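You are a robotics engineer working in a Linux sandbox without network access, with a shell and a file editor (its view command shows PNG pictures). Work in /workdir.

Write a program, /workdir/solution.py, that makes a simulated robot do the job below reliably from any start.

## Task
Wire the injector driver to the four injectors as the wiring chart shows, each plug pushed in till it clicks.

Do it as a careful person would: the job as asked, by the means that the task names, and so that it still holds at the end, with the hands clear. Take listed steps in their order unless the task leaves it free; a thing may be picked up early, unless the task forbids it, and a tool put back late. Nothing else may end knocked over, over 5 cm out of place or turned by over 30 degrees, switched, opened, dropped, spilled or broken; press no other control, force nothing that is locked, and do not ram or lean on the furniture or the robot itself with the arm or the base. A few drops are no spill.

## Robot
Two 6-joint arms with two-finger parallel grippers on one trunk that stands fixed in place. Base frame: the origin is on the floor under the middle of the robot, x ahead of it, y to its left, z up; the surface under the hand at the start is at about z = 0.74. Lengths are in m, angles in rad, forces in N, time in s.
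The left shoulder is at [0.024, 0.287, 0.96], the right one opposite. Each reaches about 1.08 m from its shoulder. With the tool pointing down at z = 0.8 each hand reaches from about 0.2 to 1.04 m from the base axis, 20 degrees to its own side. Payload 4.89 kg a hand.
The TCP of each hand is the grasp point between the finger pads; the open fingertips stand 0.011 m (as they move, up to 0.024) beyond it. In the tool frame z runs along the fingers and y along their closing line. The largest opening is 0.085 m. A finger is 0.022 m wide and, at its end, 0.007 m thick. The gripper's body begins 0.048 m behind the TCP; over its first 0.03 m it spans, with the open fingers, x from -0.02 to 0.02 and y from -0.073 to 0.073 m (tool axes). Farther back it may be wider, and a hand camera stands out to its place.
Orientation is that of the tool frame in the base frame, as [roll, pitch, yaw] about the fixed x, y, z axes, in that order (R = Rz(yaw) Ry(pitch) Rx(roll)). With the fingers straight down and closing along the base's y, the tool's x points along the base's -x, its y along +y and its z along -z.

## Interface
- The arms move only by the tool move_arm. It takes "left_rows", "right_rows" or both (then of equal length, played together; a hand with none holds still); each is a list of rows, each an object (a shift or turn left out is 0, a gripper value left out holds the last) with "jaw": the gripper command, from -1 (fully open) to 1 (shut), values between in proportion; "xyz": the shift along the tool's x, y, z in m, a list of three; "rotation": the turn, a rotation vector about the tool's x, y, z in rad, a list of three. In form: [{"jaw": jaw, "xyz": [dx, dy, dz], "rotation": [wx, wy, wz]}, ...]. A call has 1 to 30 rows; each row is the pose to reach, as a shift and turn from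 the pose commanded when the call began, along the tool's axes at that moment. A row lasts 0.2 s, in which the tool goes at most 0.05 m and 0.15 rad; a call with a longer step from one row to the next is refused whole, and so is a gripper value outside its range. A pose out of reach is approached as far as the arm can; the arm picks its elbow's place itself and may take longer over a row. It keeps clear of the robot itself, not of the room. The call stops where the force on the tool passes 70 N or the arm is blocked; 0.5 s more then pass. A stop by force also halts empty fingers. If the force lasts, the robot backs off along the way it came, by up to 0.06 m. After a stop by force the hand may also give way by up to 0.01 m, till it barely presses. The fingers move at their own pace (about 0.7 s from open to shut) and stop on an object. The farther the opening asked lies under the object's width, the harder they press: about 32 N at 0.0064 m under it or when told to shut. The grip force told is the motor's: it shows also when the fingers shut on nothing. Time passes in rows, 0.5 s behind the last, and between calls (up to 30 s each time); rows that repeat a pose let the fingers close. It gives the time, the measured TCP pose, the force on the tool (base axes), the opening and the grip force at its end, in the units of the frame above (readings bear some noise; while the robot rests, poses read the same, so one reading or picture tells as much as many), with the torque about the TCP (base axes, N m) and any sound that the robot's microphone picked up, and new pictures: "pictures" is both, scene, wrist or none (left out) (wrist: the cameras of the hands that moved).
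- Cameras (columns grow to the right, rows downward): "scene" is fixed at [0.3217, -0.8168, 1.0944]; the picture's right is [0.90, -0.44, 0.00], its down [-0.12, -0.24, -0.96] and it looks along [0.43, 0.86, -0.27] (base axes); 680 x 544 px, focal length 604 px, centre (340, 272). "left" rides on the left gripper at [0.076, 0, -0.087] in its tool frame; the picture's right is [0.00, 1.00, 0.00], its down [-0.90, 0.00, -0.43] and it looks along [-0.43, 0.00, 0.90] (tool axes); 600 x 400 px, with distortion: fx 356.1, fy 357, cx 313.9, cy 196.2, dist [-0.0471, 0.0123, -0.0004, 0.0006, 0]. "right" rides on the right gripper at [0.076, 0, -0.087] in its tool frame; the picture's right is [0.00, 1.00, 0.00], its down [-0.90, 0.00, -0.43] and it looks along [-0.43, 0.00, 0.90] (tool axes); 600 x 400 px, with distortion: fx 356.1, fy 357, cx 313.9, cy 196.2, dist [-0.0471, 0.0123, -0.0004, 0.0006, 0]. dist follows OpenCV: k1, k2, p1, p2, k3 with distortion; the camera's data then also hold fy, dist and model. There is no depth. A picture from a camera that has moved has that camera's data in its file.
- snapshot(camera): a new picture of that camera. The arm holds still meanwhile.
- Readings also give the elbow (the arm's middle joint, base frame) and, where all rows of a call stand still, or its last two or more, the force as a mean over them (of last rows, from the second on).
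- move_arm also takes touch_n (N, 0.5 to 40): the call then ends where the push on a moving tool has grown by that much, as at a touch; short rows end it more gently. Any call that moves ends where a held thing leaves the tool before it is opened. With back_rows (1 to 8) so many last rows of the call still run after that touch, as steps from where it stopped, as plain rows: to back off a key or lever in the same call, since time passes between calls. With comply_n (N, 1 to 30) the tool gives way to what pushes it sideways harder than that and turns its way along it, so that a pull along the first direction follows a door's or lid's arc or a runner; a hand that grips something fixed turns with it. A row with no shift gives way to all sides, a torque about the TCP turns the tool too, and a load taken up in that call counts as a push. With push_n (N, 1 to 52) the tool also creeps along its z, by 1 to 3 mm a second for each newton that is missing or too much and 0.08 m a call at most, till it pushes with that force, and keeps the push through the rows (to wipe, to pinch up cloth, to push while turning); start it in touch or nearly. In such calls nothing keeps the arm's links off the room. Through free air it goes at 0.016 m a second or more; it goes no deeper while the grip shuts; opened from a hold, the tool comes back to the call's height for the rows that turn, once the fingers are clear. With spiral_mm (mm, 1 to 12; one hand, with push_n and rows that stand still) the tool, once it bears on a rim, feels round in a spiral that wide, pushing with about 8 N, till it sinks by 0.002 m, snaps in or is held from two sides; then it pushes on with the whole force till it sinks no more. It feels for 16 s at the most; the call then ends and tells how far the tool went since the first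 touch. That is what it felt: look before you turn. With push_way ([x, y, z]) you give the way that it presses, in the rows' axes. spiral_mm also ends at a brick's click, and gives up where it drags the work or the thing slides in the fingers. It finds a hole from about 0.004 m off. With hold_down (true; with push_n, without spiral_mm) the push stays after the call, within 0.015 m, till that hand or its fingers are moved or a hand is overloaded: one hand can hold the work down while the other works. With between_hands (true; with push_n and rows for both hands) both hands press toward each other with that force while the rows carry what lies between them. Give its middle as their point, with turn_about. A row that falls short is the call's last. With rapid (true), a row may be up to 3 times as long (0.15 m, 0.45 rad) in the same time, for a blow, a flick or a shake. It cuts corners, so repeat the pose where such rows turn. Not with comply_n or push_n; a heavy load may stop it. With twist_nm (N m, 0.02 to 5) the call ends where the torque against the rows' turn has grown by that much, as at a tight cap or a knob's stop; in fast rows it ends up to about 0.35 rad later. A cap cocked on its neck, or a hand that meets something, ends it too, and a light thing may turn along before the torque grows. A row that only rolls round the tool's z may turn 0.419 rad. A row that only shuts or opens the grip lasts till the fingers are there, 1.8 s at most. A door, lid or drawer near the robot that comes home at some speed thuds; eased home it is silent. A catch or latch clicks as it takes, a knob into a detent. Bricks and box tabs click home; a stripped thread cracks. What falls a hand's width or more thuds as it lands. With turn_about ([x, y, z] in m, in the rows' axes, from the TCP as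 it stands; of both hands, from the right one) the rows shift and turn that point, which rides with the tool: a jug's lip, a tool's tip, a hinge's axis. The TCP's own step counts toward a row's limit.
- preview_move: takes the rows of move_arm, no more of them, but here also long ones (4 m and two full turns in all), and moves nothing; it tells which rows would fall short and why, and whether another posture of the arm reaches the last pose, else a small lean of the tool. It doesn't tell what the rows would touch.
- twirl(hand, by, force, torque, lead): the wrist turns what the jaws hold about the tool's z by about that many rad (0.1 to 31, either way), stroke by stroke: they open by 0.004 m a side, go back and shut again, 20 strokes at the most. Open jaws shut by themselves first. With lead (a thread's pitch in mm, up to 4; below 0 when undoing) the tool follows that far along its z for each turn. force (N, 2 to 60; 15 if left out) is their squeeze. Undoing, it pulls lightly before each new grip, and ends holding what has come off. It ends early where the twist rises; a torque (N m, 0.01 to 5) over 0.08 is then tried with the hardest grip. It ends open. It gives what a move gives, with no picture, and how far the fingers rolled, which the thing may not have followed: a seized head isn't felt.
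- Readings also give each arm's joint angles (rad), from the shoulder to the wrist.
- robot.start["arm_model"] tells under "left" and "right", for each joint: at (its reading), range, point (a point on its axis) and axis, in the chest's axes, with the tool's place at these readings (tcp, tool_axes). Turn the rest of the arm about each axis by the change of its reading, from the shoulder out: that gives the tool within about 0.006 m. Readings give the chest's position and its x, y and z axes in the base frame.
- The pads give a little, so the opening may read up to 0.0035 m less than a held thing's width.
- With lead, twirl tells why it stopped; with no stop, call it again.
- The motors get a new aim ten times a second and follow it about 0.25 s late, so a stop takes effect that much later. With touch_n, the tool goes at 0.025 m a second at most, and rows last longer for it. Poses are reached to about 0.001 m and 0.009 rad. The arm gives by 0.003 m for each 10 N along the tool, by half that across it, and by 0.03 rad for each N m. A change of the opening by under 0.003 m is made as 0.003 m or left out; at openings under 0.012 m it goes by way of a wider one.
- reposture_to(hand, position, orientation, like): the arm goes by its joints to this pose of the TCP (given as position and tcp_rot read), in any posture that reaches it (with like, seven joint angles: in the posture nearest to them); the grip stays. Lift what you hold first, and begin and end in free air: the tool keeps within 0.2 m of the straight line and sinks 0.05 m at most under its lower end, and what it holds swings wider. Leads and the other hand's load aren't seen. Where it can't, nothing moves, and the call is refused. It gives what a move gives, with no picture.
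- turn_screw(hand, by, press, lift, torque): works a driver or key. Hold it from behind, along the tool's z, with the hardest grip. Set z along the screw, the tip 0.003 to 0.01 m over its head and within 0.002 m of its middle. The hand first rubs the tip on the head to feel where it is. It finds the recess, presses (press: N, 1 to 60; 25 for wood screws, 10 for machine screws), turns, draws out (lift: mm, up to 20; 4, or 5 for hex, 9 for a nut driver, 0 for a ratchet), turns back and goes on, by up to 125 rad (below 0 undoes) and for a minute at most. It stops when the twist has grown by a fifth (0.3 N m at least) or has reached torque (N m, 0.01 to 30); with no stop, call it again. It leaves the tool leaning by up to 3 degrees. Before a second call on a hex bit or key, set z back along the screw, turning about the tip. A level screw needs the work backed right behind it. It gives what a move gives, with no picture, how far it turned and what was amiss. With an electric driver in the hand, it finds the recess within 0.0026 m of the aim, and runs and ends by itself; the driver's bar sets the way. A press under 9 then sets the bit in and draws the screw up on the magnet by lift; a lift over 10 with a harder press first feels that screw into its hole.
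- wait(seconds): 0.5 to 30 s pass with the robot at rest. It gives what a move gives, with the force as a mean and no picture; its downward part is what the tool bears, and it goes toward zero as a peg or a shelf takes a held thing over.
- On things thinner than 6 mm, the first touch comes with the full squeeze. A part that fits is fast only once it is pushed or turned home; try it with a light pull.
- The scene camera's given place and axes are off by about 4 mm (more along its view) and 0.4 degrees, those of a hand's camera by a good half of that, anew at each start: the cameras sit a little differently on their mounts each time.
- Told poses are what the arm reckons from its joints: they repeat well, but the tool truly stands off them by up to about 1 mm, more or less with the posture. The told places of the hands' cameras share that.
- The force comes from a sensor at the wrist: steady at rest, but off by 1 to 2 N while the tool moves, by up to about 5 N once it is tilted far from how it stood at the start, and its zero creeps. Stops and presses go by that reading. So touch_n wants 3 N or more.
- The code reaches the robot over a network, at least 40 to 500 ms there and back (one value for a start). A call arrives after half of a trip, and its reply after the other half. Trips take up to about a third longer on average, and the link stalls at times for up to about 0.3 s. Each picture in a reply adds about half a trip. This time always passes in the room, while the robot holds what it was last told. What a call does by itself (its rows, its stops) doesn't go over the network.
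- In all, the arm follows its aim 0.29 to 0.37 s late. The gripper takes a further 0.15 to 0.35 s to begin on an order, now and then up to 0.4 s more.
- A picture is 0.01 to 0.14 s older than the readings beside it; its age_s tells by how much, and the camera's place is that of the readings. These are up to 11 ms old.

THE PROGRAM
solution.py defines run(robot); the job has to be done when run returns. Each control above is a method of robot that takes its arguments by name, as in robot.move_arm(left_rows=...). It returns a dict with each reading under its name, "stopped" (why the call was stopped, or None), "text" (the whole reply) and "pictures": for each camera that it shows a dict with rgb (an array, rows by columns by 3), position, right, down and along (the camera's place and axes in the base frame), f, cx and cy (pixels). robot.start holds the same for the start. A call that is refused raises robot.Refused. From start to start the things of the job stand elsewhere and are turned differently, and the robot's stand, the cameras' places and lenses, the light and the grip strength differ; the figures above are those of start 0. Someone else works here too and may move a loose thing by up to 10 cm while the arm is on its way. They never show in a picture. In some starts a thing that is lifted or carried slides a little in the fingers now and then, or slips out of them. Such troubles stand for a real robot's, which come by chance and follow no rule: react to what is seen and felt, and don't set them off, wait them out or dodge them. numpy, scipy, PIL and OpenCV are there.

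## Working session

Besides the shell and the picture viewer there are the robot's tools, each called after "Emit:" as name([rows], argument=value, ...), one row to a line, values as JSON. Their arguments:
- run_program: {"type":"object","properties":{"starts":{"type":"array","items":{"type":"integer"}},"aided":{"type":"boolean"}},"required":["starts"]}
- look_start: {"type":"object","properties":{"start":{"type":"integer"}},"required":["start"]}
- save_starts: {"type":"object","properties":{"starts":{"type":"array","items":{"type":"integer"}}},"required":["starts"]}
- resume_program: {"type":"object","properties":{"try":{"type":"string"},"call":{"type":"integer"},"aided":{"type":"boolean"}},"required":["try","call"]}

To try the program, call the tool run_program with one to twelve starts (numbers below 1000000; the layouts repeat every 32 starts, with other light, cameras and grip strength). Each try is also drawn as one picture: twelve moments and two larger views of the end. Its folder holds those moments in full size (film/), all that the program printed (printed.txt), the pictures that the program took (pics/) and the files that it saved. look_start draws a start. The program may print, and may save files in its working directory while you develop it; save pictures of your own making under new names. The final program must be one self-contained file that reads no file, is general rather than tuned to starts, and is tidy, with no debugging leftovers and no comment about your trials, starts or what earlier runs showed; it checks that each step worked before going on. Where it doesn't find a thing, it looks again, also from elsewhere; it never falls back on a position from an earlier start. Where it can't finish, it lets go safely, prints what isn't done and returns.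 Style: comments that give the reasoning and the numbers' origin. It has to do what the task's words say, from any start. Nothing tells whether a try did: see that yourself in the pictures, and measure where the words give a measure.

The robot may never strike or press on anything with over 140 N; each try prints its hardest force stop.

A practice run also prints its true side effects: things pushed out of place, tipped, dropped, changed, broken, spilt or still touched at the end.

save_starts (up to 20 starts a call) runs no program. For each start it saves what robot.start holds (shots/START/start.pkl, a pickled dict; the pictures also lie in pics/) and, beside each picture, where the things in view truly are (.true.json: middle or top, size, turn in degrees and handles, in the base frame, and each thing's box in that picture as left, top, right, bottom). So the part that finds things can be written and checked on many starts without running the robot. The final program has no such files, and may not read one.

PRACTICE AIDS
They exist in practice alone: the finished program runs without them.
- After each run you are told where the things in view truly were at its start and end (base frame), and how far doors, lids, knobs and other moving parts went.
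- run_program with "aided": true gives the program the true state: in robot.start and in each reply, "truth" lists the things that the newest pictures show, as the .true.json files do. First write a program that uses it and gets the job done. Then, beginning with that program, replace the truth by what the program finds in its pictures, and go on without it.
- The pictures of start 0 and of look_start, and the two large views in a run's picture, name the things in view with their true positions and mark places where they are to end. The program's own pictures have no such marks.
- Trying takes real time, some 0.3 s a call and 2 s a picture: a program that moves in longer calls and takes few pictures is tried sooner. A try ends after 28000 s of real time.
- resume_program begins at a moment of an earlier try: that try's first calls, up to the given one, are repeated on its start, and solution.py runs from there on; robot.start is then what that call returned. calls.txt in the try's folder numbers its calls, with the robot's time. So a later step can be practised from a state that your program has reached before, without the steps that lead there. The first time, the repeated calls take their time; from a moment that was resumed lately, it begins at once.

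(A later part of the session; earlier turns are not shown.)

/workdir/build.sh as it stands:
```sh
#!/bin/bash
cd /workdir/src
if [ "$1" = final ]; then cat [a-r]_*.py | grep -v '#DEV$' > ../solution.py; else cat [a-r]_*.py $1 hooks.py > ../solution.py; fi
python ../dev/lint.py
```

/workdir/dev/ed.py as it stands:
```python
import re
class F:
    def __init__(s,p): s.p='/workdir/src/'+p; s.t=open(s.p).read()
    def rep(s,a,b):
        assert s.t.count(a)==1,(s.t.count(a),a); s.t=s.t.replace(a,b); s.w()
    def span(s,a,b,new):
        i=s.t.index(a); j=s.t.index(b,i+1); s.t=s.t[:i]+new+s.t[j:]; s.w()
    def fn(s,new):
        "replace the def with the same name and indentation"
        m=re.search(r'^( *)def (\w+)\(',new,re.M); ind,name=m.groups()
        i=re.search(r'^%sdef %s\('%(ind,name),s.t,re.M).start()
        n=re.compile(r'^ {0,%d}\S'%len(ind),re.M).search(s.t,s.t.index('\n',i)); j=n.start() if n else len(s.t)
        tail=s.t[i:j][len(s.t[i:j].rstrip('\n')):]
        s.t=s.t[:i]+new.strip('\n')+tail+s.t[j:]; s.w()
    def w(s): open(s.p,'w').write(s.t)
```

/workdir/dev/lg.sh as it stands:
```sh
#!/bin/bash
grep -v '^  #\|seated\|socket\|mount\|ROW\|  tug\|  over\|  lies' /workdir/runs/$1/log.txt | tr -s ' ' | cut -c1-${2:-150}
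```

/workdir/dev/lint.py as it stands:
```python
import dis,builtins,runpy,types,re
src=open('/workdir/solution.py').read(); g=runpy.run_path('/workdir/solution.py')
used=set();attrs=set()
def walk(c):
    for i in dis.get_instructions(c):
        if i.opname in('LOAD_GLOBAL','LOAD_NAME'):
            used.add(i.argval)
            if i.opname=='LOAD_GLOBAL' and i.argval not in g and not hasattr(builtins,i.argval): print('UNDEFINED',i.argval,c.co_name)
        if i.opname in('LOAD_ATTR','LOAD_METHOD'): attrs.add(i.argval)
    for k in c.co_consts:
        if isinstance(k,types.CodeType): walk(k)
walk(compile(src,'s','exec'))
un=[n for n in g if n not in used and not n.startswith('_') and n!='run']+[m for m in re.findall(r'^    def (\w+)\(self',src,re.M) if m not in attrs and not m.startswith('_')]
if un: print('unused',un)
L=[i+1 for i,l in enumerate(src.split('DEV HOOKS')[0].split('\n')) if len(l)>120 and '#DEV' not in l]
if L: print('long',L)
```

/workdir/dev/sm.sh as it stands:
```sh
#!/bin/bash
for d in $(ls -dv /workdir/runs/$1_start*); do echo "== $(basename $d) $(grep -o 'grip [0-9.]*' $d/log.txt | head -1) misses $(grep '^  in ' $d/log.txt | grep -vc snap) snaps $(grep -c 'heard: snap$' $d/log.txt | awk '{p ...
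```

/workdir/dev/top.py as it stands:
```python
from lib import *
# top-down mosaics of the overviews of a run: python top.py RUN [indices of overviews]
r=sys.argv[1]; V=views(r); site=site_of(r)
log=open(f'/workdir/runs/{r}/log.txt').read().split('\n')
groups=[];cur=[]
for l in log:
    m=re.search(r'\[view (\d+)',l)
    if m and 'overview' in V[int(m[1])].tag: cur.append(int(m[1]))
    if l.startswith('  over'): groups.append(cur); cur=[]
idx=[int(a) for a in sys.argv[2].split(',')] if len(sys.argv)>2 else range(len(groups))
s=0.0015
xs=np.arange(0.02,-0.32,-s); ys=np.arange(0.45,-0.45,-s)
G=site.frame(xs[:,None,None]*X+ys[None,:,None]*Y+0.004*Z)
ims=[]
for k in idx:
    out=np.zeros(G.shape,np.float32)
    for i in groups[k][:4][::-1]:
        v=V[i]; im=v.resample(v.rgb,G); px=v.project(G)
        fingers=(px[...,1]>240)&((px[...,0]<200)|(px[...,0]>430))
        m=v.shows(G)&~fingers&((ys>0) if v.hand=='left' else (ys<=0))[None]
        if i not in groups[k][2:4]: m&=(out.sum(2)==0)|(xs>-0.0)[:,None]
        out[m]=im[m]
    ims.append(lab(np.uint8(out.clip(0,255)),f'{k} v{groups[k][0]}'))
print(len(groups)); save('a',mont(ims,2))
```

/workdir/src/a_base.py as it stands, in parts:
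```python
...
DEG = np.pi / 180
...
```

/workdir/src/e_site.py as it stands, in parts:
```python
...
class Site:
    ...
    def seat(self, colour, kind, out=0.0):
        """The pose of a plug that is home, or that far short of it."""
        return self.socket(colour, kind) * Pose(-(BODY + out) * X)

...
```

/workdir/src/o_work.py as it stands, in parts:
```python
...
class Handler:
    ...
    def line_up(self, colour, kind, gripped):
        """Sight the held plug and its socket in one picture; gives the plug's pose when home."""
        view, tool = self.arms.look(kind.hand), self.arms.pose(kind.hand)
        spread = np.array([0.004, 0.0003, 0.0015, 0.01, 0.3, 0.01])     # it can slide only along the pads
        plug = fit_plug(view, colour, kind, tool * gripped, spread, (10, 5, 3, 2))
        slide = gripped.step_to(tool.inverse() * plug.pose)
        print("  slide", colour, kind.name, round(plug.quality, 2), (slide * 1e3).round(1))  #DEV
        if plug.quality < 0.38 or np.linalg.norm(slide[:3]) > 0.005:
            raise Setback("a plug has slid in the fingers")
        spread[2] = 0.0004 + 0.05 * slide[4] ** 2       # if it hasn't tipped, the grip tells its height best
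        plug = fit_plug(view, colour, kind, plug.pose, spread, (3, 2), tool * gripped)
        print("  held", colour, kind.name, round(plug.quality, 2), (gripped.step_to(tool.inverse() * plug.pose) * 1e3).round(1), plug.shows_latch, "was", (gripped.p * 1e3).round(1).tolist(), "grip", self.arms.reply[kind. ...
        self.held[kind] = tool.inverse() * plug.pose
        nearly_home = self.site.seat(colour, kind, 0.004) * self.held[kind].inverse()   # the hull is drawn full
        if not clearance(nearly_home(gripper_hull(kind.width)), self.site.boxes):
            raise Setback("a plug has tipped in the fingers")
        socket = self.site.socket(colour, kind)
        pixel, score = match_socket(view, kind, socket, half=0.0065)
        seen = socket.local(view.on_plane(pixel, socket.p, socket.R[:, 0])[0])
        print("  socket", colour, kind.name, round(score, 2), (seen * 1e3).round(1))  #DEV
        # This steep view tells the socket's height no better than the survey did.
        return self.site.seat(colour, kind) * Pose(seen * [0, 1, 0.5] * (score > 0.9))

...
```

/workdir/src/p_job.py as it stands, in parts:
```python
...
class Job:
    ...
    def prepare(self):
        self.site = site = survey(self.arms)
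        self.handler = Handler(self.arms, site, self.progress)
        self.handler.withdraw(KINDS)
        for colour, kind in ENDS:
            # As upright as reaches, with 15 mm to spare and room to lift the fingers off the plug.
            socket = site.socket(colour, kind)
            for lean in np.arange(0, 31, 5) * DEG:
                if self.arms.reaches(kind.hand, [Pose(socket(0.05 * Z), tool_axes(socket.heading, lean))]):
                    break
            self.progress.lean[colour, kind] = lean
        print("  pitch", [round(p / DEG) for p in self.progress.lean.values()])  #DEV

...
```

```bash
cd /workdir; mkdir -p old/v21; cp src/*.py old/v21/; cat > dev/s2.sh <<'E'
#!/bin/bash
/workdir/dev/sm.sh $1 ${2:-22} | awk 'function out(){if(n>5||f)printf "%s",b; else if(h)print h, n} /^==/{out(); h=$0;b=$0"\n";n=0;f=0;next}{b=b $0"\n";n++; if($1!="drag")f=1}END{out()}'
E
chmod +x dev/s2.sh; dev/s2.sh 021
```

```text
== 021_start76 grip 30.6 misses 0 snaps 8
drag yellow round yaw 0 pitch 0 back 26 [-49. 96.] to [-80. 170.]
drag green square yaw 90 [ -77. -234.] to [-110. -245.]
drag red square yaw 90 [-167. -198.] to [-210. -230.]
drag green round yaw -90 [-43. 265.] to [-50. 290.]
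roll red False True
drag red square yaw 90 pitch 40 back 0 [-211. -231.] to [-211. -231.]
drag green square yaw 90 [-106. -224.] to [-120. -215.]
== 021_start77 grip 23.8 misses 2 snaps 8
drag green round yaw -90 [-24. 267.] to [-40. 290.]
drag green square yaw 90 [ -60. -226.] to [ -90. -230.]
SETBACK green lead: a plug has tipped in the fingers.
SETBACK green lead: another lead lies against the plug.
drag green round yaw -90 [-251. 94.] to [-200. 155.]
== 021_start78 grip 31.9 misses 0 snaps 8 0
== 021_start79 grip 27.2 misses 0 snaps 8 2
== 021_start80 grip 40.5 misses 0 snaps 8 3
== 021_start81 grip 29.7 misses 0 snaps 8
drag green square yaw 90 [ -41. -256.] to [ -50. -275.]
drag green round yaw -90 [-29. 240.] to [-80. 230.]
drag red square yaw 90 [-116. -173.] to [-210. -155.]
drag red square yaw 90 [-210. -156.] to [-230. -155.]
roll red False False
drag red square yaw 90 pitch -40 back 0 [-231. -157.] to [-231. -157.]
== 021_start82 grip 38.1 misses 0 snaps 8
drag red square yaw 90 [-101. -119.] to [-120. -170.]
roll blue False True
drag blue square yaw 90 pitch 40 back 0 [-221. -194.] to [-221. -194.]
 #80 t77 grasp !! stopped in row 3 (right hand): the held thing left the tool
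SETBACK blue lead: the fingers didn't close on the plug alone.
drag blue square yaw 90 [-220. -206.] to [-240. -200.]
roll blue False True
drag blue square yaw 90 pitch 40 back 0 [-241. -201.] to [-241. -201.]
drag yellow round yaw -90 [-103. 165.] to [-140. 230.]
drag green square yaw 90 pitch 18 back 0 [ -29. -226.] to [ -90. -230.]
drag green round yaw -90 [-26. 280.] to [-40. 290.]
drag green square yaw 90 [ -90. -223.] to [-110. -215.]
== 021_start83 grip 28.5 misses 0 snaps 8 1
== 021_start84 grip 30.0 misses 0 snaps 8 2
== 021_start85 grip 40.8 misses 0 snaps 8 2
== 021_start86 grip 26.6 misses 0 snaps 8 3
== 021_start93 grip 31.5 misses 2 snaps 8
drag red square yaw 90 [ -99. -175.] to [-150. -290.]
roll yellow False False
drag yellow square yaw 90 pitch -40 back 0 [-196. -350.] to [-196. -350.]
SETBACK green lead: a plug has tipped in the fingers.
drag yellow round yaw -90 [-100. 156.] to [-80. 170.]
 #296 t430 bring !! right hand out of reach, : row 2 (row 2: joint 3 at its end (1 is at the shoulder); short by 0.004 m
SETBACK red lead: a move was stopped.
```

```bash
cd /workdir; for r in 77 93; do echo == $r; grep 'pitch \[' runs/021_start$r/log.txt; grep '^  held\|^  in \|^Once' runs/021_start$r/log.txt | sed 's/was.*//' | tr -s ' ' | paste -s -d' ' | sed 's/ held/\nheld/g' | cut -c1-170 | awk '!/snap/ || /Once/'; done; grep -B3 '#296' runs/021_start93/log.txt | cut -c1-230 | tail -4
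```

```text
== 77
  pitch [0, 0, 0, 0, 0, 0, 0, 0]

held red round 0.73 [ 0.6 -0.3 -0.7 -0.7 -95.6 -14.7] False   in [-0.8 -0.6 -0.6 -3. -1.6 -9.4] 26  
held red round 0.72 [ 0.3 -0.2 -0.6 -0.9 -83. -14.3] False   in [-0.6 -0.5 -2. 0. 6. -7.3] 25  
held green round 0.72 [ 0.3 -0.3 -0.1 -0.4 -102.7 -17.2] False  Once more with the green lead: a plug has tipped in the fingers. Once more with the green lead: another le
== 93
  pitch [0, 0, 0, 0, 0, 0, 0, 0]

held green round 0.58 [ -0.2 -0.1 -0.1 -0.4 -88.6 -2.6] False  Once more with the green lead: a plug has tipped in the fingers. 
held red square 0.81 [ -0.6 -0.2 -4.7 6.1 -298. -11.6] True  Once more with the red lead: a move  
held red square 0.86 [ 1.7 -0. -2.1 0.5 -115.9 3.9] True   in [ 1.1 0.4 -1.6 -0.8 18.1 -0.8] 25  
held red square 0.8 [ 0.6 0. -1.1 -1.1 -94.4 1.7] True   in [-8.3 -0. -0.7 -1.6 10.6 -3. ] 12  
  held red square 0.81 [  -0.6   -0.2   -4.7    6.1 -298.   -11.6] True was [-3.4, -0.0, 18.1] grip 31.6
  socket red square 0.98 [-0.  -0.1 -0.2]
  #295 t429 settle | r [840.7 -129.2 890.7] e[-0.7 -0.0 -0.1] a6 F[-1.2 0.0 1.0] w18.0
  #296 t430 bring | r [842.0 -129.5 890.4] e[-6.4 -0.3 -0.4] a7 F[-0.4 0.8 -0.6] w18.0 !! right hand out of reach, approached as far as the arm can: row 2 (row 2: joint 3 at its end (1 is at the shoulder); short by 0.004 m and 0.0
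```

```bash
cd /workdir/dev; python - <<'E'
from ed import *
f=F('p_job.py')
f.rep('''            # As upright as reaches, with 15 mm to spare and room to lift the fingers off the plug.
''','''            # As upright as reaches, with 15 mm to spare and room to lift the fingers off the plug.
            # The least lean keeps the knuckles off the panel if the lead's weight tips the plug.
''')
f.rep('np.arange(0, 31, 5) * DEG','np.arange(7, 33, 5) * DEG')
f=F('o_work.py')
f.rep('0.0004 + 0.05 * slide[4] ** 2       #','0.0004 + 0.1 * abs(slide[4]) ** 3   #')
f.rep('self.site.seat(colour, kind, 0.004) * self.held','self.site.seat(colour, kind, 0.003) * self.held')
E
cd ..; ./build.sh
```

```text
(no output)
```

Emit:
run_program(starts=[107,108,113,114,125,102,97,104,101,123,127,96])

```text
start 107: the program ran to its end; ended at 635 s after 445 calls; force stops 0; side effects: none; picture: runs/022_start107/film.png
truly, at the start (base frame, m): red injector lead middle [0.734, 0.09, 0.744]; red round plug middle [0.784, 0.342, 0.748], turned -7.0 degrees; red square plug middle [0.679, -0.161, 0.748], turned 170.0 degrees; yellow injector lead middle [0.611, 0.049, 0.743]; yellow round plug middle [0.626, 0.306, 0.748], turned -3.0 degrees; yellow square plug middle [0.596, -0.207, 0.748], turned 177.0 degrees; green injector lead middle [0.728, -0.015, 0.745]; green round plug middle [0.752, 0.24, 0.749], turned -5.0 degrees; green square plug middle [0.704, -0.27, 0.748], turned 171.0 degrees; blue injector lead middle [0.678, 0.01, 0.743]; blue round plug middle [0.696, 0.267, 0.748], turned -4.0 degrees; blue square plug middle [0.66, -0.246, 0.748], turned 176.0 degrees; yellow inlet cap middle [0.733, 0.565, 0.749], turned -90.0 degrees; small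 drive hub middle [0.755, -0.615, 0.759], turned -90.0 degrees; red outlet cap middle [0.675, 0.62, 0.752], turned -90.0 degrees
truly, at the end (base frame, m): red injector lead middle [0.7, 0.058, 0.783]; red round plug middle [0.801, 0.202, 0.785], turned -90.0 degrees; red square plug middle [0.801, -0.079, 0.868], turned -90.0 degrees; yellow injector lead middle [0.706, -0.018, 0.796]; yellow round plug middle [0.801, 0.154, 0.785], turned -90.0 degrees; yellow square plug middle [0.801, -0.187, 0.868], turned -91.0 degrees; green injector lead middle [0.716, -0.067, 0.807]; green round plug middle [0.801, 0.106, 0.785], turned -90.0 degrees; green square plug middle [0.801, -0.241, 0.868], turned -91.0 degrees; blue injector lead middle [0.679, -0.044, 0.791]; blue round plug middle [0.801, 0.058, 0.785], turned -90.0 degrees; blue square plug middle [0.801, -0.133, 0.868], turned -90.0 degrees; yellow inlet cap middle [0.733, 0.565, 0.749], turned -90.0 degrees; small drive hub middle [0.755, -0.615, 0.759], turned -90.0 degrees; brass restrictor middle [0.808, 0.589, 0.757], turned -90.0 degrees; red outlet cap middle [0.675, 0.62, 0.752], turned -90.0 degrees
All eight plugs have clicked and are home. | cpu 34

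start 108: the program ran to its end; ended at 682 s after 565 calls; force stops 0; side effects: none; picture: runs/022_start108/film.png
truly, at the start (base frame, m): red injector lead middle [0.768, 0.048, 0.743]; red round plug middle [0.76, 0.298, 0.748], turned -7.0 degrees; red square plug middle [0.708, -0.178, 0.748], turned 138.0 degrees; yellow injector lead middle [0.724, -0.111, 0.743]; yellow round plug middle [0.816, 0.075, 0.748], turned -68.0 degrees; yellow square plug middle [0.729, -0.353, 0.748], turned 169.0 degrees; green injector lead middle [0.805, 0.005, 0.743]; green round plug middle [0.822, 0.262, 0.748], turned -4.0 degrees; green square plug middle [0.787, -0.251, 0.748], turned 176.0 degrees; blue injector lead middle [0.635, 0.074, 0.743]; blue round plug middle [0.654, 0.33, 0.748], turned -4.0 degrees; blue square plug middle [0.617, -0.183, 0.748], turned 176.0 degrees; yellow inlet cap middle [0.783, 0.565, 0.749], turned -90.0 degrees; red outlet cap middle [0.725, 0.62, 0.752], turned -90.0 degrees
truly, at the end (base frame, m): red injector lead middle [0.746, 0.055, 0.784]; red round plug middle [0.851, 0.202, 0.785], turned -90.0 degrees; red square plug middle [0.851, -0.079, 0.868], turned -90.0 degrees; yellow injector lead middle [0.753, -0.017, 0.799]; yellow round plug middle [0.851, 0.154, 0.785], turned -90.0 degrees; yellow square plug middle [0.851, -0.187, 0.868], turned -91.0 degrees; green injector lead middle [0.753, -0.072, 0.806]; green round plug middle [0.851, 0.106, 0.785], turned -90.0 degrees; green square plug middle [0.851, -0.241, 0.868], turned -91.0 degrees; blue injector lead middle [0.729, -0.042, 0.792]; blue round plug middle [0.851, 0.058, 0.785], turned -90.0 degrees; blue square plug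 middle [0.851, -0.133, 0.867], turned -90.0 degrees; yellow inlet cap middle [0.783, 0.565, 0.749], turned -90.0 degrees; small drive hub middle [0.805, -0.615, 0.759], turned -90.0 degrees; brass restrictor middle [0.858, 0.589, 0.757], turned -90.0 degrees; red outlet cap middle [0.725, 0.62, 0.752], turned -90.0 degrees
All eight plugs have clicked and are home. | cpu 41

start 113: the program ran to its end; ended at 496 s after 406 calls; force stops 0; side effects: none; picture: runs/022_start113/film.png
truly, at the start (base frame, m): red injector lead middle [0.538, 0.009, 0.745]; red round plug middle [0.488, 0.261, 0.748], turned 97.0 degrees; red square plug middle [0.599, -0.242, 0.749], turned 122.0 degrees; yellow injector lead middle [0.547, -0.15, 0.744]; yellow round plug middle [0.489, 0.1, 0.748], turned 12.0 degrees; yellow square plug middle [0.614, -0.398, 0.748], turned -164.0 degrees; green injector lead middle [0.68, -0.067, 0.743]; green round plug middle [0.686, 0.191, 0.748], turned -1.0 degrees; green square plug middle [0.673, -0.324, 0.748], turned 179.0 degrees; blue injector lead middle [0.573, -0.092, 0.743]; blue round plug middle [0.56, 0.163, 0.748], turned 0.0 degrees; blue square plug middle [0.566, -0.344, 0.748], turned -178.0 degrees; yellow inlet cap middle [0.633, 0.515, 0.749], turned -90.0 degrees; brass restrictor middle [0.708, 0.539, 0.757], turned -90.0 degrees; copper seal ring middle [0.752, 0.539, 0.764], turned -90.0 degrees; red outlet cap middle [0.633, 0.57, 0.752], turned -90.0 degrees
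truly, at the end (base frame, m): red injector lead middle [0.598, 0.007, 0.783]; red round plug middle [0.701, 0.152, 0.785], turned -90.0 degrees; red square plug middle [0.701, -0.129, 0.868], turned -90.0 degrees; yellow injector lead middle [0.606, -0.067, 0.797]; yellow round plug middle [0.701, 0.104, 0.785], turned -90.0 degrees; yellow square plug middle [0.701, -0.237, 0.868], turned -91.0 degrees; green injector lead middle [0.609, -0.125, 0.794]; green round plug middle [0.701, 0.056, 0.785], turned -90.0 degrees; green square plug middle [0.701, -0.291, 0.868], turned -90.0 degrees; blue injector lead middle [0.58, -0.093, 0.789]; blue round plug middle [0.701, 0.008, 0.785], turned -90.0 degrees; blue square plug middle [0.701, -0.183, 0.868], turned -90.0 degrees; yellow inlet cap middle [0.633, 0.515, 0.749], turned -90.0 degrees; small drive hub middle [0.655, -0.665, 0.759], turned -90.0 degrees; brass restrictor middle [0.708, 0.539, 0.757], turned -90.0 degrees; red outlet cap middle [0.575, 0.57, 0.752], turned -90.0 degrees
All eight plugs have clicked and are home. | cpu 34

start 114: the program ran to its end; ended at 602 s after 492 calls; force stops 0; side effects: none; picture: runs/022_start114/film.png
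truly, at the start (base frame, m): red injector lead middle [0.662, 0.057, 0.744]; red round plug middle [0.594, 0.301, 0.748], turned 11.0 degrees; red square plug middle [0.714, -0.188, 0.748], turned 178.0 degrees; yellow injector lead middle [0.666, -0.159, 0.743]; yellow round plug middle [0.711, 0.095, 0.748], turned -8.0 degrees; yellow square plug middle [0.622, -0.412, 0.748], turned 170.0 degrees; green injector lead middle [0.786, -0.037, 0.743]; green round plug middle [0.787, 0.221, 0.748], turned 0.0 degrees; green square plug middle [0.784, -0.294, 0.748], turned 180.0 degrees; blue injector lead middle [0.672, -0.023, 0.75]; blue round plug middle [0.669, 0.23, 0.748], turned 2.0 degrees; blue square plug middle [0.595, -0.263, 0.749], turned 142.0 degrees; yellow inlet cap middle [0.733, 0.515, 0.749], turned -90.0 degrees; red outlet cap middle [0.675, 0.57, 0.752], turned -90.0 degrees; brass restrictor middle [0.808, 0.539, 0.757], turned -90.0 degrees; red outlet cap middle [0.733, 0.57, 0.752], turned -90.0 degrees
truly, at the end (base frame, m): red injector lead middle [0.696, 0.008, 0.784]; red round plug middle [0.801, 0.152, 0.785], turned -90.0 degrees; red square plug middle [0.801, -0.129, 0.868], turned -90.0 degrees; yellow injector lead middle [0.703, -0.066, 0.802]; yellow round plug middle [0.801, 0.104, 0.785], turned -90.0 degrees; yellow square plug middle [0.801, -0.237, 0.868], turned -91.0 degrees; green injector lead middle [0.702, -0.122, 0.808]; green round plug middle [0.801, 0.056, 0.785], turned -90.0 degrees; green square plug middle [0.801, -0.291, 0.868], turned -90.0 degrees; blue injector lead middle [0.682, -0.095, 0.785]; blue round plug middle [0.801, 0.008, 0.785], turned -90.0 degrees; blue square plug middle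 [0.801, -0.183, 0.868], turned -90.0 degrees; yellow inlet cap middle [0.733, 0.515, 0.749], turned -90.0 degrees; small drive hub middle [0.755, -0.665, 0.759], turned -90.0 degrees; brass restrictor middle [0.808, 0.539, 0.757], turned -90.0 degrees; red outlet cap middle [0.675, 0.57, 0.752], turned -90.0 degrees
All eight plugs have clicked and are home. | cpu 35

start 125: the program ran to its end; ended at 533 s after 427 calls; force stops 0; side effects: none; picture: runs/022_start125/film.png
truly, at the start (base frame, m): red injector lead middle [0.758, 0.014, 0.743]; red round plug middle [0.752, 0.271, 0.748], turned 1.0 degrees; red square plug middle [0.764, -0.243, 0.748], turned -179.0 degrees; yellow injector lead middle [0.726, -0.169, 0.747]; yellow round plug middle [0.776, 0.083, 0.748], turned 33.0 degrees; yellow square plug middle [0.668, -0.419, 0.749], turned -84.0 degrees; green injector lead middle [0.811, -0.095, 0.743]; green round plug middle [0.79, 0.162, 0.748], turned 5.0 degrees; green square plug middle [0.832, -0.351, 0.748], turned -175.0 degrees; blue injector lead middle [0.72, -0.085, 0.743]; blue round plug middle [0.704, 0.167, 0.748], turned -7.0 degrees; blue square plug middle [0.751, -0.337, 0.748], turned 179.0 degrees
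truly, at the end (base frame, m): red injector lead middle [0.746, 0.009, 0.785]; red round plug middle [0.851, 0.152, 0.785], turned -90.0 degrees; red square plug middle [0.851, -0.129, 0.868], turned -90.0 degrees; yellow injector lead middle [0.757, -0.068, 0.794]; yellow round plug middle [0.851, 0.104, 0.785], turned -90.0 degrees; yellow square plug middle [0.851, -0.237, 0.868], turned -91.0 degrees; green injector lead middle [0.759, -0.124, 0.794]; green round plug middle [0.851, 0.056, 0.785], turned -90.0 degrees; green square plug middle [0.851, -0.291, 0.868], turned -91.0 degrees; blue injector lead middle [0.73, -0.093, 0.789]; blue round plug middle [0.851, 0.008, 0.785], turned -90.0 degrees; blue square plug middle [0.851, -0.183, 0.868], turned -90.0 degrees; yellow inlet cap middle [0.783, 0.515, 0.749], turned -90.0 degrees; small drive hub middle [0.805, -0.665, 0.759], turned -90.0 degrees; brass restrictor middle [0.858, 0.539, 0.757], turned -90.0 degrees; red outlet cap middle [0.725, 0.57, 0.752], turned -90.0 degrees
All eight plugs have clicked and are home. | cpu 36

start 102: the program ran to its end; ended at 555 s after 387 calls; force stops 0; side effects: none; picture: runs/022_start102/film.png
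truly, at the start (base frame, m): red injector lead middle [0.65, -0.089, 0.743]; red round plug middle [0.612, 0.166, 0.748], turned 8.0 degrees; red square plug middle [0.688, -0.343, 0.748], turned -172.0 degrees; yellow injector lead middle [0.669, 0.057, 0.743]; yellow round plug middle [0.626, 0.31, 0.748], turned 12.0 degrees; yellow square plug middle [0.719, -0.194, 0.748], turned -165.0 degrees; green injector lead middle [0.722, -0.076, 0.744]; green round plug middle [0.667, 0.172, 0.748], turned 9.0 degrees; green square plug middle [0.764, -0.324, 0.748], turned -178.0 degrees; blue injector lead middle [0.575, 0.027, 0.743]; blue round plug middle [0.537, 0.282, 0.748], turned 8.0 degrees; blue square plug middle [0.613, -0.227, 0.748], turned -172.0 degrees
truly, at the end (base frame, m): red injector lead middle [0.647, 0.059, 0.785]; red round plug middle [0.751, 0.202, 0.785], turned -90.0 degrees; red square plug middle [0.751, -0.079, 0.868], turned -90.0 degrees; yellow injector lead middle [0.657, -0.017, 0.794]; yellow round plug middle [0.751, 0.154, 0.785], turned -90.0 degrees; yellow square plug middle [0.751, -0.187, 0.868], turned -91.0 degrees; green injector lead middle [0.66, -0.074, 0.793]; green round plug middle [0.751, 0.106, 0.785], turned -90.0 degrees; green square plug middle [0.751, -0.241, 0.868], turned -90.0 degrees; blue injector lead middle [0.63, -0.043, 0.788]; blue round plug middle [0.751, 0.058, 0.785], turned -90.0 degrees; blue square plug middle [0.751, -0.133, 0.868], turned -90.0 degrees; yellow inlet cap middle [0.683, 0.565, 0.749], turned -90.0 degrees; small drive hub middle [0.705, -0.615, 0.759], turned -90.0 degrees; brass restrictor middle [0.758, 0.589, 0.757], turned -90.0 degrees; red outlet cap middle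 [0.625, 0.62, 0.752], turned -90.0 degrees
All eight plugs have clicked and are home. | cpu 37

start 97: the program ran to its end; ended at 517 s after 400 calls; force stops 0; side effects: none; picture: runs/022_start97/film.png
truly, at the start (base frame, m): red injector lead middle [0.766, 0.043, 0.743]; red round plug middle [0.796, 0.298, 0.748], turned -7.0 degrees; red square plug middle [0.734, -0.212, 0.748], turned 178.0 degrees; yellow injector lead middle [0.608, -0.054, 0.743]; yellow round plug middle [0.604, 0.204, 0.748], turned 1.0 degrees; yellow square plug middle [0.61, -0.311, 0.748], turned -179.0 degrees; green injector lead middle [0.761, -0.043, 0.745]; green round plug middle [0.727, 0.197, 0.748], turned -17.0 degrees; green square plug middle [0.819, -0.284, 0.748], turned 176.0 degrees; blue injector lead middle [0.807, -0.165, 0.743]; blue round plug middle [0.833, 0.092, 0.748], turned -6.0 degrees; blue square plug middle [0.781, -0.42, 0.748], turned 174.0 degrees
truly, at the end (base frame, m): red injector lead middle [0.744, 0.009, 0.787]; red round plug middle [0.851, 0.152, 0.785], turned -89.0 degrees; red square plug middle [0.851, -0.129, 0.868], turned -90.0 degrees; yellow injector lead middle [0.758, -0.068, 0.792]; yellow round plug middle [0.851, 0.104, 0.785], turned -90.0 degrees; yellow square plug middle [0.851, -0.237, 0.868], turned -91.0 degrees; green injector lead middle [0.759, -0.124, 0.793]; green round plug middle [0.851, 0.056, 0.785], turned -90.0 degrees; green square plug middle [0.851, -0.291, 0.868], turned -91.0 degrees; blue injector lead middle [0.73, -0.094, 0.787]; blue round plug middle [0.851, 0.008, 0.785], turned -90.0 degrees; blue square plug middle [0.851, -0.183, 0.868], turned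 -90.0 degrees; yellow inlet cap middle [0.783, 0.515, 0.749], turned -90.0 degrees; small drive hub middle [0.805, -0.665, 0.759], turned -90.0 degrees; brass restrictor middle [0.858, 0.539, 0.757], turned -90.0 degrees; large pilot ring middle [0.895, -0.665, 0.751], turned -90.0 degrees
All eight plugs have clicked and are home. | cpu 29

start 104: the program ran to its end; ended at 561 s after 455 calls; force stops 0; side effects: none; picture: runs/022_start104/film.png
truly, at the start (base frame, m): red injector lead middle [0.783, 0.008, 0.744]; red round plug middle [0.733, 0.26, 0.748], turned 11.0 degrees; red square plug middle [0.828, -0.243, 0.748], turned -175.0 degrees; yellow injector lead middle [0.644, -0.116, 0.743]; yellow round plug middle [0.645, 0.141, 0.748], turned 0.0 degrees; yellow square plug middle [0.643, -0.373, 0.748], turned 180.0 degrees; green injector lead middle [0.802, -0.055, 0.743]; green round plug middle [0.8, 0.202, 0.748], turned 3.0 degrees; green square plug middle [0.789, -0.312, 0.748], turned 175.0 degrees; blue injector lead middle [0.77, -0.202, 0.743]; blue round plug middle [0.709, 0.048, 0.748], turned 14.0 degrees; blue square plug middle [0.83, -0.452, 0.748], turned -167.0 degrees
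truly, at the end (base frame, m): red injector lead middle [0.747, 0.005, 0.783]; red round plug middle [0.851, 0.152, 0.785], turned -90.0 degrees; red square plug middle [0.851, -0.129, 0.868], turned -90.0 degrees; yellow injector lead middle [0.754, -0.067, 0.798]; yellow round plug middle [0.851, 0.104, 0.785], turned -90.0 degrees; yellow square plug middle [0.851, -0.237, 0.868], turned -91.0 degrees; green injector lead middle [0.754, -0.122, 0.804]; green round plug middle [0.851, 0.056, 0.785], turned -90.0 degrees; green square plug middle [0.851, -0.291, 0.868], turned -91.0 degrees; blue injector lead middle [0.73, -0.092, 0.791]; blue round plug middle [0.851, 0.008, 0.785], turned -90.0 degrees; blue square plug middle [0.851, -0.183, 0.868], turned -90.0 degrees; yellow inlet cap middle [0.783, 0.515, 0.749], turned -90.0 degrees; small drive hub middle [0.805, -0.665, 0.759], turned -90.0 degrees; brass restrictor middle [0.858, 0.539, 0.757], turned -90.0 degrees; red outlet cap middle [0.725, 0.57, 0.752], turned -90.0 degrees
All eight plugs have clicked and are home. | cpu 29

start 101: the program ran to its end; ended at 547 s after 459 calls; force stops 0; side effects: none; picture: runs/022_start101/film.png
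truly, at the start (base frame, m): red injector lead middle [0.826, -0.266, 0.743]; red round plug middle [0.827, -0.012, 0.748], turned -9.0 degrees; red square plug middle [0.823, -0.52, 0.748], turned 176.0 degrees; yellow injector lead middle [0.692, -0.25, 0.744]; yellow round plug middle [0.645, 0.003, 0.748], turned 15.0 degrees; yellow square plug middle [0.722, -0.505, 0.748], turned -174.0 degrees; green injector lead middle [0.84, -0.104, 0.744]; green round plug middle [0.852, 0.153, 0.748], turned -4.0 degrees; green square plug middle [0.815, -0.358, 0.748], turned 175.0 degrees; blue injector lead middle [0.667, -0.164, 0.743]; blue round plug middle [0.663, 0.093, 0.748], turned 1.0 degrees; blue square plug middle [0.671, -0.421, 0.748], turned -179.0 degrees; yellow inlet cap middle [0.783, 0.415, 0.749], turned -90.0 degrees
truly, at the end (base frame, m): red injector lead middle [0.746, -0.091, 0.785]; red round plug middle [0.851, 0.052, 0.785], turned -90.0 degrees; red square plug middle [0.851, -0.229, 0.868], turned -90.0 degrees; yellow injector lead middle [0.757, -0.167, 0.795]; yellow round plug middle [0.851, 0.004, 0.785], turned -90.0 degrees; yellow square plug middle [0.851, -0.337, 0.868], turned -91.0 degrees; green injector lead middle [0.759, -0.226, 0.794]; green round plug middle [0.851, -0.044, 0.785], turned -90.0 degrees; green square plug middle [0.851, -0.391, 0.868], turned -90.0 degrees; blue injector lead middle [0.73, -0.193, 0.789]; blue round plug middle [0.851, -0.092, 0.785], turned -91.0 degrees; blue square plug middle [0.851, -0.283, 0.868], turned -90.0 degrees; yellow inlet cap middle [0.783, 0.415, 0.749], turned -90.0 degrees; small drive hub middle [0.805, -0.765, 0.759], turned -90.0 degrees; brass restrictor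 middle [0.858, 0.439, 0.757], turned -90.0 degrees; red outlet cap middle [0.725, 0.47, 0.752], turned -90.0 degrees
All eight plugs have clicked and are home. | cpu 32

start 123: the program ran to its end; ended at 885 s after 675 calls; force stops 0; side effects: none; picture: runs/022_start123/film.png
truly, at the start (base frame, m): red injector lead middle [0.733, 0.091, 0.743]; red round plug middle [0.693, 0.346, 0.748], turned 9.0 degrees; red square plug middle [0.772, -0.163, 0.748], turned -171.0 degrees; yellow injector lead middle [0.654, -0.106, 0.744]; yellow round plug middle [0.754, 0.118, 0.748], turned -40.0 degrees; yellow square plug middle [0.636, -0.358, 0.748], turned -178.0 degrees; green injector lead middle [0.633, 0.05, 0.743]; green round plug middle [0.603, 0.306, 0.748], turned 5.0 degrees; green square plug middle [0.665, -0.205, 0.748], turned -173.0 degrees; blue injector lead middle [0.564, 0.061, 0.743]; blue round plug middle [0.558, 0.319, 0.748], turned 1.0 degrees; blue square plug middle [0.57, -0.196, 0.748], turned -179.0 degrees
truly, at the end (base frame, m): red injector lead middle [0.697, 0.059, 0.785]; red round plug middle [0.801, 0.202, 0.785], turned -90.0 degrees; red square plug middle [0.801, -0.079, 0.868], turned -90.0 degrees; yellow injector lead middle [0.707, -0.017, 0.794]; yellow round plug middle [0.801, 0.154, 0.785], turned -90.0 degrees; yellow square plug middle [0.801, -0.187, 0.868], turned -91.0 degrees; green injector lead middle [0.587, -0.171, 0.751]; green round plug middle [0.594, 0.073, 0.748], turned 161.0 degrees; green square plug middle [0.611, -0.289, 0.756], turned -30.0 degrees; blue injector lead middle [0.68, -0.043, 0.788]; blue round plug middle [0.801, 0.058, 0.785], turned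 -90.0 degrees; blue square plug middle [0.801, -0.133, 0.868], turned -90.0 degrees; yellow inlet cap middle [0.733, 0.565, 0.749], turned -90.0 degrees; small drive hub middle [0.755, -0.615, 0.759], turned -90.0 degrees; brass restrictor middle [0.808, 0.589, 0.757], turned -90.0 degrees; red outlet cap middle [0.675, 0.62, 0.752], turned -90.0 degrees
Not plugged in: green square, green round. | cpu 53

start 127: the program ran to its end; ended at 476 s after 350 calls; force stops 0; side effects: none; picture: runs/022_start127/film.png
truly, at the start (base frame, m): red injector lead middle [0.569, 0.059, 0.745]; red round plug middle [0.593, 0.315, 0.748], turned -2.0 degrees; red square plug middle [0.57, -0.197, 0.748], turned -167.0 degrees; yellow injector lead middle [0.467, 0.027, 0.743]; yellow round plug middle [0.464, 0.284, 0.748], turned 1.0 degrees; yellow square plug middle [0.471, -0.23, 0.748], turned -179.0 degrees; green injector lead middle [0.663, 0.1, 0.743]; green round plug middle [0.684, 0.357, 0.748], turned -6.0 degrees; green square plug middle [0.664, -0.157, 0.748], turned -177.0 degrees; blue injector lead middle [0.625, -0.154, 0.743]; blue round plug middle [0.551, 0.093, 0.748], turned 16.0 degrees; blue square plug middle [0.691, -0.403, 0.748], turned -165.0 degrees; yellow inlet cap middle [0.633, 0.565, 0.749], turned -90.0 degrees
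truly, at the end (base frame, m): red injector lead middle [0.598, 0.058, 0.782]; red round plug middle [0.701, 0.202, 0.785], turned -90.0 degrees; red square plug middle [0.701, -0.079, 0.868], turned -90.0 degrees; yellow injector lead middle [0.605, -0.017, 0.798]; yellow round plug middle [0.701, 0.154, 0.785], turned -90.0 degrees; yellow square plug middle [0.701, -0.187, 0.868], turned -91.0 degrees; green injector lead middle [0.606, -0.073, 0.8]; green round plug middle [0.701, 0.106, 0.785], turned -90.0 degrees; blue injector lead middle [0.579, -0.043, 0.791]; blue round plug middle [0.701, 0.058, 0.785], turned -90.0 degrees; blue square plug middle [0.701, -0.133, 0.868], turned -90.0 degrees; small drive hub middle [0.655, -0.615, 0.759], turned -90.0 degrees; large pilot ring middle [0.745, -0.615, 0.751], turned -90.0 degrees; seal tin middle [0.565, -0.68, 0.753], turned -90.0 degrees; large drive hub middle [0.655, -0.715, 0.761], turned -90.0 degrees
All eight plugs have clicked and are home. | cpu 23

start 96: the program ran to its end; ended at 381 s after 312 calls; force stops 0; side effects: none; picture: runs/022_start96/film.png
truly, at the start (base frame, m): red injector lead middle [0.679, 0.026, 0.744]; red round plug middle [0.598, 0.265, 0.748], turned 12.0 degrees; red square plug middle [0.715, -0.212, 0.748], turned 164.0 degrees; yellow injector lead middle [0.595, -0.088, 0.743]; yellow round plug middle [0.603, 0.17, 0.748], turned -2.0 degrees; yellow square plug middle [0.586, -0.345, 0.748], turned 178.0 degrees; green injector lead middle [0.786, -0.007, 0.743]; green round plug middle [0.784, 0.251, 0.748], turned 0.0 degrees; green square plug middle [0.787, -0.264, 0.748], turned -180.0 degrees; blue injector lead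 middle [0.672, 0.023, 0.743]; blue round plug middle [0.7, 0.279, 0.748], turned -7.0 degrees; blue square plug middle [0.639, -0.232, 0.748], turned 173.0 degrees; yellow inlet cap middle [0.733, 0.515, 0.749], turned -90.0 degrees
truly, at the end (base frame, m): red injector lead middle [0.698, 0.005, 0.782]; red round plug middle [0.801, 0.152, 0.785], turned -90.0 degrees; red square plug middle [0.801, -0.129, 0.868], turned -90.0 degrees; yellow injector lead middle [0.705, -0.068, 0.797]; yellow round plug middle [0.801, 0.104, 0.785], turned -90.0 degrees; yellow square plug middle [0.801, -0.237, 0.868], turned -91.0 degrees; green injector lead middle [0.706, -0.124, 0.799]; green round plug middle [0.801, 0.056, 0.785], turned -89.0 degrees; green square plug middle [0.801, -0.291, 0.868], turned -91.0 degrees; blue injector lead middle [0.68, -0.094, 0.789]; blue round plug middle [0.801, 0.008, 0.785], turned -90.0 degrees; blue square plug middle [0.801, -0.183, 0.868], turned -90.0 degrees; small drive hub middle [0.755, -0.665, 0.759], turned -90.0 degrees; brass restrictor middle [0.808, 0.539, 0.757], turned -90.0 degrees; large pilot ring middle [0.845, -0.665, 0.751], turned -90.0 degrees; copper seal ring middle [0.852, 0.539, 0.764], turned -90.0 degrees
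All eight plugs have clicked and are home. | cpu 18
```

```bash
cd /workdir; dev/s2.sh 022 40 | grep -v '^drag' | cut -c1-100 | uniq -c | sed 's/^ *1 //'; dev/lg.sh 022_start123 110 | grep -v 'crowd 0.00\|held\|^ on\|^ in.*snap\|hover.*round' | sed -n '2,44p'
```

```text
== 022_start96 grip 32.7 misses 0 snaps 8 1
== 022_start97 grip 43.1 misses 0 snaps 8 5
== 022_start101 grip 25.1 misses 0 snaps 8
 #128 t134 bring !! left hand out of reach, : row 2 (row 2: joint 3 at its end (1 is at the shoulder
SETBACK green lead: a move was stopped.
== 022_start102 grip 39.6 misses 0 snaps 8 4
== 022_start104 grip 44.0 misses 0 snaps 8
== 022_start107 grip 38.7 misses 0 snaps 8
 #77 t81 shift !! stopped in row 3 (left hand): the held thing left the tool
 #122 t137 bring !! stopped in row 2 (left hand): the held thing left the tool
SETBACK green lead: a plug slipped out of the fingers.
payout tilt 0
SETBACK green lead: another lead lies against the plug.
== 022_start108 grip 31.9 misses 0 snaps 8
roll red False True
== 022_start113 grip 30.8 misses 0 snaps 8
roll red False False
== 022_start114 grip 42.6 misses 0 snaps 8
roll blue False True
== 022_start123 grip 28.8 misses 0 snaps 6
 #203 t286 bring !! stopped in row 4 (right hand): the held thing left the tool
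SETBACK green lead: a plug slipped out of the fingers.
payout tilt 0.3
SETBACK green lead: the fingers didn't close on the plug alone.
 #261 t399 shift !! right hand out of reach, : row 22 (row 22: joint 6 at its end (1 is at the shoul
 #264 t409 withdraw !! heard: thud
roll green False False
SETBACK green lead: the plug isn't where it was.
roll green False False
SETBACK green lead: the plug isn't where it was.
FETCH green ['square', 'round']
SETBACK green lead: the plug isn't where it was.
FETCH green ['square', 'round']
SETBACK green lead: the plug isn't where it was.
FETCH green ['square', 'round']
SETBACK green lead: the plug isn't where it was.
FETCH green ['square', 'round']
SETBACK green lead: the plug isn't where it was.
FETCH green ['square', 'round']
SETBACK green lead: the plug isn't where it was.
FETCH green ['square', 'round']
SETBACK green lead: the plug isn't where it was.
FETCH green ['square', 'round']
SETBACK green lead: the plug isn't where it was.
FETCH green ['square', 'round']
SETBACK green lead: the plug isn't where it was.
FETCH green ['square', 'round']
SETBACK green lead: the plug isn't where it was.
FETCH green ['square', 'round']
SETBACK green lead: the plug isn't where it was.
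FETCH green ['square', 'round']
SETBACK green lead: the plug isn't where it was.
FETCH green ['square', 'round']
SETBACK green lead: the plug isn't where it was.
FETCH green ['square', 'round']
== 022_start125 grip 38.3 misses 0 snaps 8
roll yellow False False
== 022_start127 grip 30.2 misses 0 snaps 8 3
 order ('yellow', 'red', 'green', 'blue') 0.27 1
drag red square yaw 90 pitch 10 back 0 [ -42. -145.] to [-120. -245.]
 hover red square 0.95 [ -0.8 0.1 -0.7 10.1 -15.8 -27.1] True
 order ('yellow', 'red', 'green', 'blue') 0.0 0
 hover yellow square 0.94 [ -0.7 -0.6 -0.5 -1.6 -0.1 -24. ] True
 slide yellow square 0.83 [ 1.2 -0. -1.1 1.8 -23.1 -4.8]
 slide yellow round 0.68 [-0.3 -0. 1. -0.4 -1.9 3.8]
 order ('red', 'green', 'blue') 0.0 0
 hover red square 0.94 [-0.3 -0.5 -0.6 -1.8 -2.8 2.8] True
 slide red square 0.81 [ 0.5 -0. -0.9 1.7 -55.6 -3.2]
 slide red round 0.72 [ 0.3 -0.1 0.1 -0.2 -72.4 2.1]
 order ('green', 'blue') 0.0 0
 hover green square 0.95 [-0.1 -0. 0.3 -0.8 -7.5 9.5] True
Once more with the green lead: a plug slipped out of the fingers.
payout tilt 0.3
 order ('green', 'blue') 0.19 1
drag green square yaw -90 pitch 10 back 0 [-191. -114.] to [-210. -245.]
 hover green square 0.94 [ 2.3 1.1 0.9 10.7 60.4 50. ] False
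Once more with the green lead: the fingers didn't close on the plug alone.
 order ('green', 'blue') 0.19 1
drag green square yaw -90 pitch 18 back 0 [-195. -110.] to [-210. -245.]
 hover green square 1.0 [ 0.1 0.9 -0.1 1.1 -30.6 0. ] False
 order ('green', 'blue') 0.0 0
 hover green square 0.76 [ -1.1 -2.3 0.9 -1571.4 -201.8 223.9] False
roll green False False
drag green square yaw -90 pitch -40 back 0 [-200. -275.] to [-200. -275.]
 hover green square 0.34 [ 3.3 3.8 1. 1575.5 -87.4 -94.2] False
Once more with the green lead: the plug isn't where it was.
 order ('green', 'blue') 0.0 0
 hover green square 0.78 [ -1.6 -1.7 0.9 -1569.9 -208.2 233.5] False
roll green False False
drag green square yaw -90 pitch -40 back 0 [-201. -275.] to [-201. -275.]
 hover green square 0.31 [ 3.7 3.1 1. 1578.8 -101.3 -112.4] False
Once more with the green lead: the plug isn't where it was.
 order ('blue', 'green') 0.0 0
 hover blue square 0.92 [-1.2 -0.1 0.6 -4.5 5.7 9.4] True
 crowd 0.20
 slide blue square 0.81 [ 1.2 -0.1 -1.9 8.9 -92.9 -8. ]
 slide blue round 0.59 [-1.1 -0.1 1. -0.5 -1.3 -1.8]
 order ('green',) 0.0 0
FETCH green ['square', 'round']
 hover green square 0.27 [ 1.1 0.8 1. -1571.1 -37.4 23.4] False
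Once more with the green lead: the plug isn't where it was.
```

```bash
cd /workdir; grep '#20[1-9]\|#21[0-9]\|#26[1-4]' runs/022_start123/log.txt | grep -v view | cut -c1-125; grep 'lies green' runs/022_start123/log.txt | sed -n '4,8p'; cd dev; python top.py 022_start123 3,4,6,9; cp ../v/a.png ../v/b.png; ls ../runs/022_start123/film | head -20
```

```text
  #201 t280 bring | r [664.1 -198.6 796.3] e[0.1 -0.1 -0.2] a0 F[-0.3 -0.3 0.0] w18.2 | l [603.0 298.3 797.8] e[0.0 -0.1 0.7]
  #202 t282 bring | r [663.5 -194.9 828.3] e[-0.1 0.2 0.1] a3 F[-1.1 -0.4 -0.3] w18.2 | l [604.4 295.2 829.2] e[0.8 0.1 0.7] 
  #203 t286 bring | r [604.4 -248.7 828.0] e[19.1 17.9 -0.2] a34 F[0.3 -0.1 0.6] w0.0 | l [590.4 243.8 828.7] e[4.8 16.6 0.2]
  #204 t288 let_go | r [604.5 -248.9 828.1] e[0.1 -0.2 0.1] a3 F[0.2 0.3 1.0] w28.1
  #205 t292 withdraw | r [689.6 -360.1 1013.1] e[-0.4 -0.1 0.3] a2 F[-0.9 0.5 0.4] w28.1
  #208 t294 make_way | r [669.2 -474.9 1012.6] e[-0.7 -0.4 -0.2] a4 F[-0.7 0.1 0.3] w28.1
  #209 t320 pay_out | l [614.2 -114.0 1218.1] e[-0.1 0.5 -0.5] a5 F[-0.1 -0.2 -0.6] w15.8
  #210 t327 pay_out | l [615.4 216.0 865.2] e[0.9 -1.3 -0.3] a7 F[0.1 0.1 -0.4] w15.8
  #211 t329 let_go | l [616.4 225.9 793.1] e[1.9 -1.3 -0.4] a7 F[0.4 0.2 -0.2] w15.8
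  #212 t331 let_go | l [616.0 226.1 768.6] e[1.5 -1.1 0.1] a8 F[0.6 0.1 -0.2] w15.8
  #213 t333 let_go | l [616.0 226.0 768.7] e[1.5 -1.2 0.2] a7 F[0.7 0.2 -0.2] w27.7
  #214 t338 withdraw | l [692.5 318.8 1012.4] e[2.2 -1.2 -0.4] a5 F[0.0 -0.4 -0.3] w27.7
  #217 t341 look_from | r [796.8 -160.7 987.7] e[-0.3 0.4 0.3] a5 F[-0.1 0.4 0.7] w85.1 | l [799.1 128.1 905.1] e[1.1 -1.9 0.
  #261 t399 shift | r [613.3 -261.6 798.8] e[0.2 3.4 -0.1] a50 F[-1.0 1.0 0.2] w26.1 !! right hand out of reach, approached a
  #262 t401 shift | r [613.0 -261.3 778.4] e[-0.3 0.3 0.5] a2 F[-1.2 0.4 0.9] w26.1
  #263 t403 shift | r [613.0 -261.4 778.3] e[0.0 -0.1 -0.1] a0 F[-0.8 0.3 1.0] w34.0
  #264 t409 withdraw | r [689.8 -360.3 1012.4] e[-0.2 -0.3 -0.4] a3 F[-0.4 0.1 -0.7] w34.0 !! heard: thud
  lies green square [-150. -187.] -83 q1.00 True round [-212.  326.] 94 q0.94 True
  lies green square [-191. -114.] 91 q0.69 False round [-199.  251.] 89 q0.99 True
  lies green square [-195. -110.] 106 q0.84 False round [-188.  251.] 109 q1.00 True
  lies green square [-200. -272.] 28 q0.61 False round [-219.   93.] 70 q0.85 True
  lies green square [-200. -272.] 28 q0.61 False round [-220.   92.] 70 q0.83 True
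23
00_0s.png
01_36s.png
02_67s.png
03_106s.png
04_151s.png
05_217s.png
06_270s.png
07_399s.png
08_549s.png
09_718s.png
10_797s.png
11_885s.png
```

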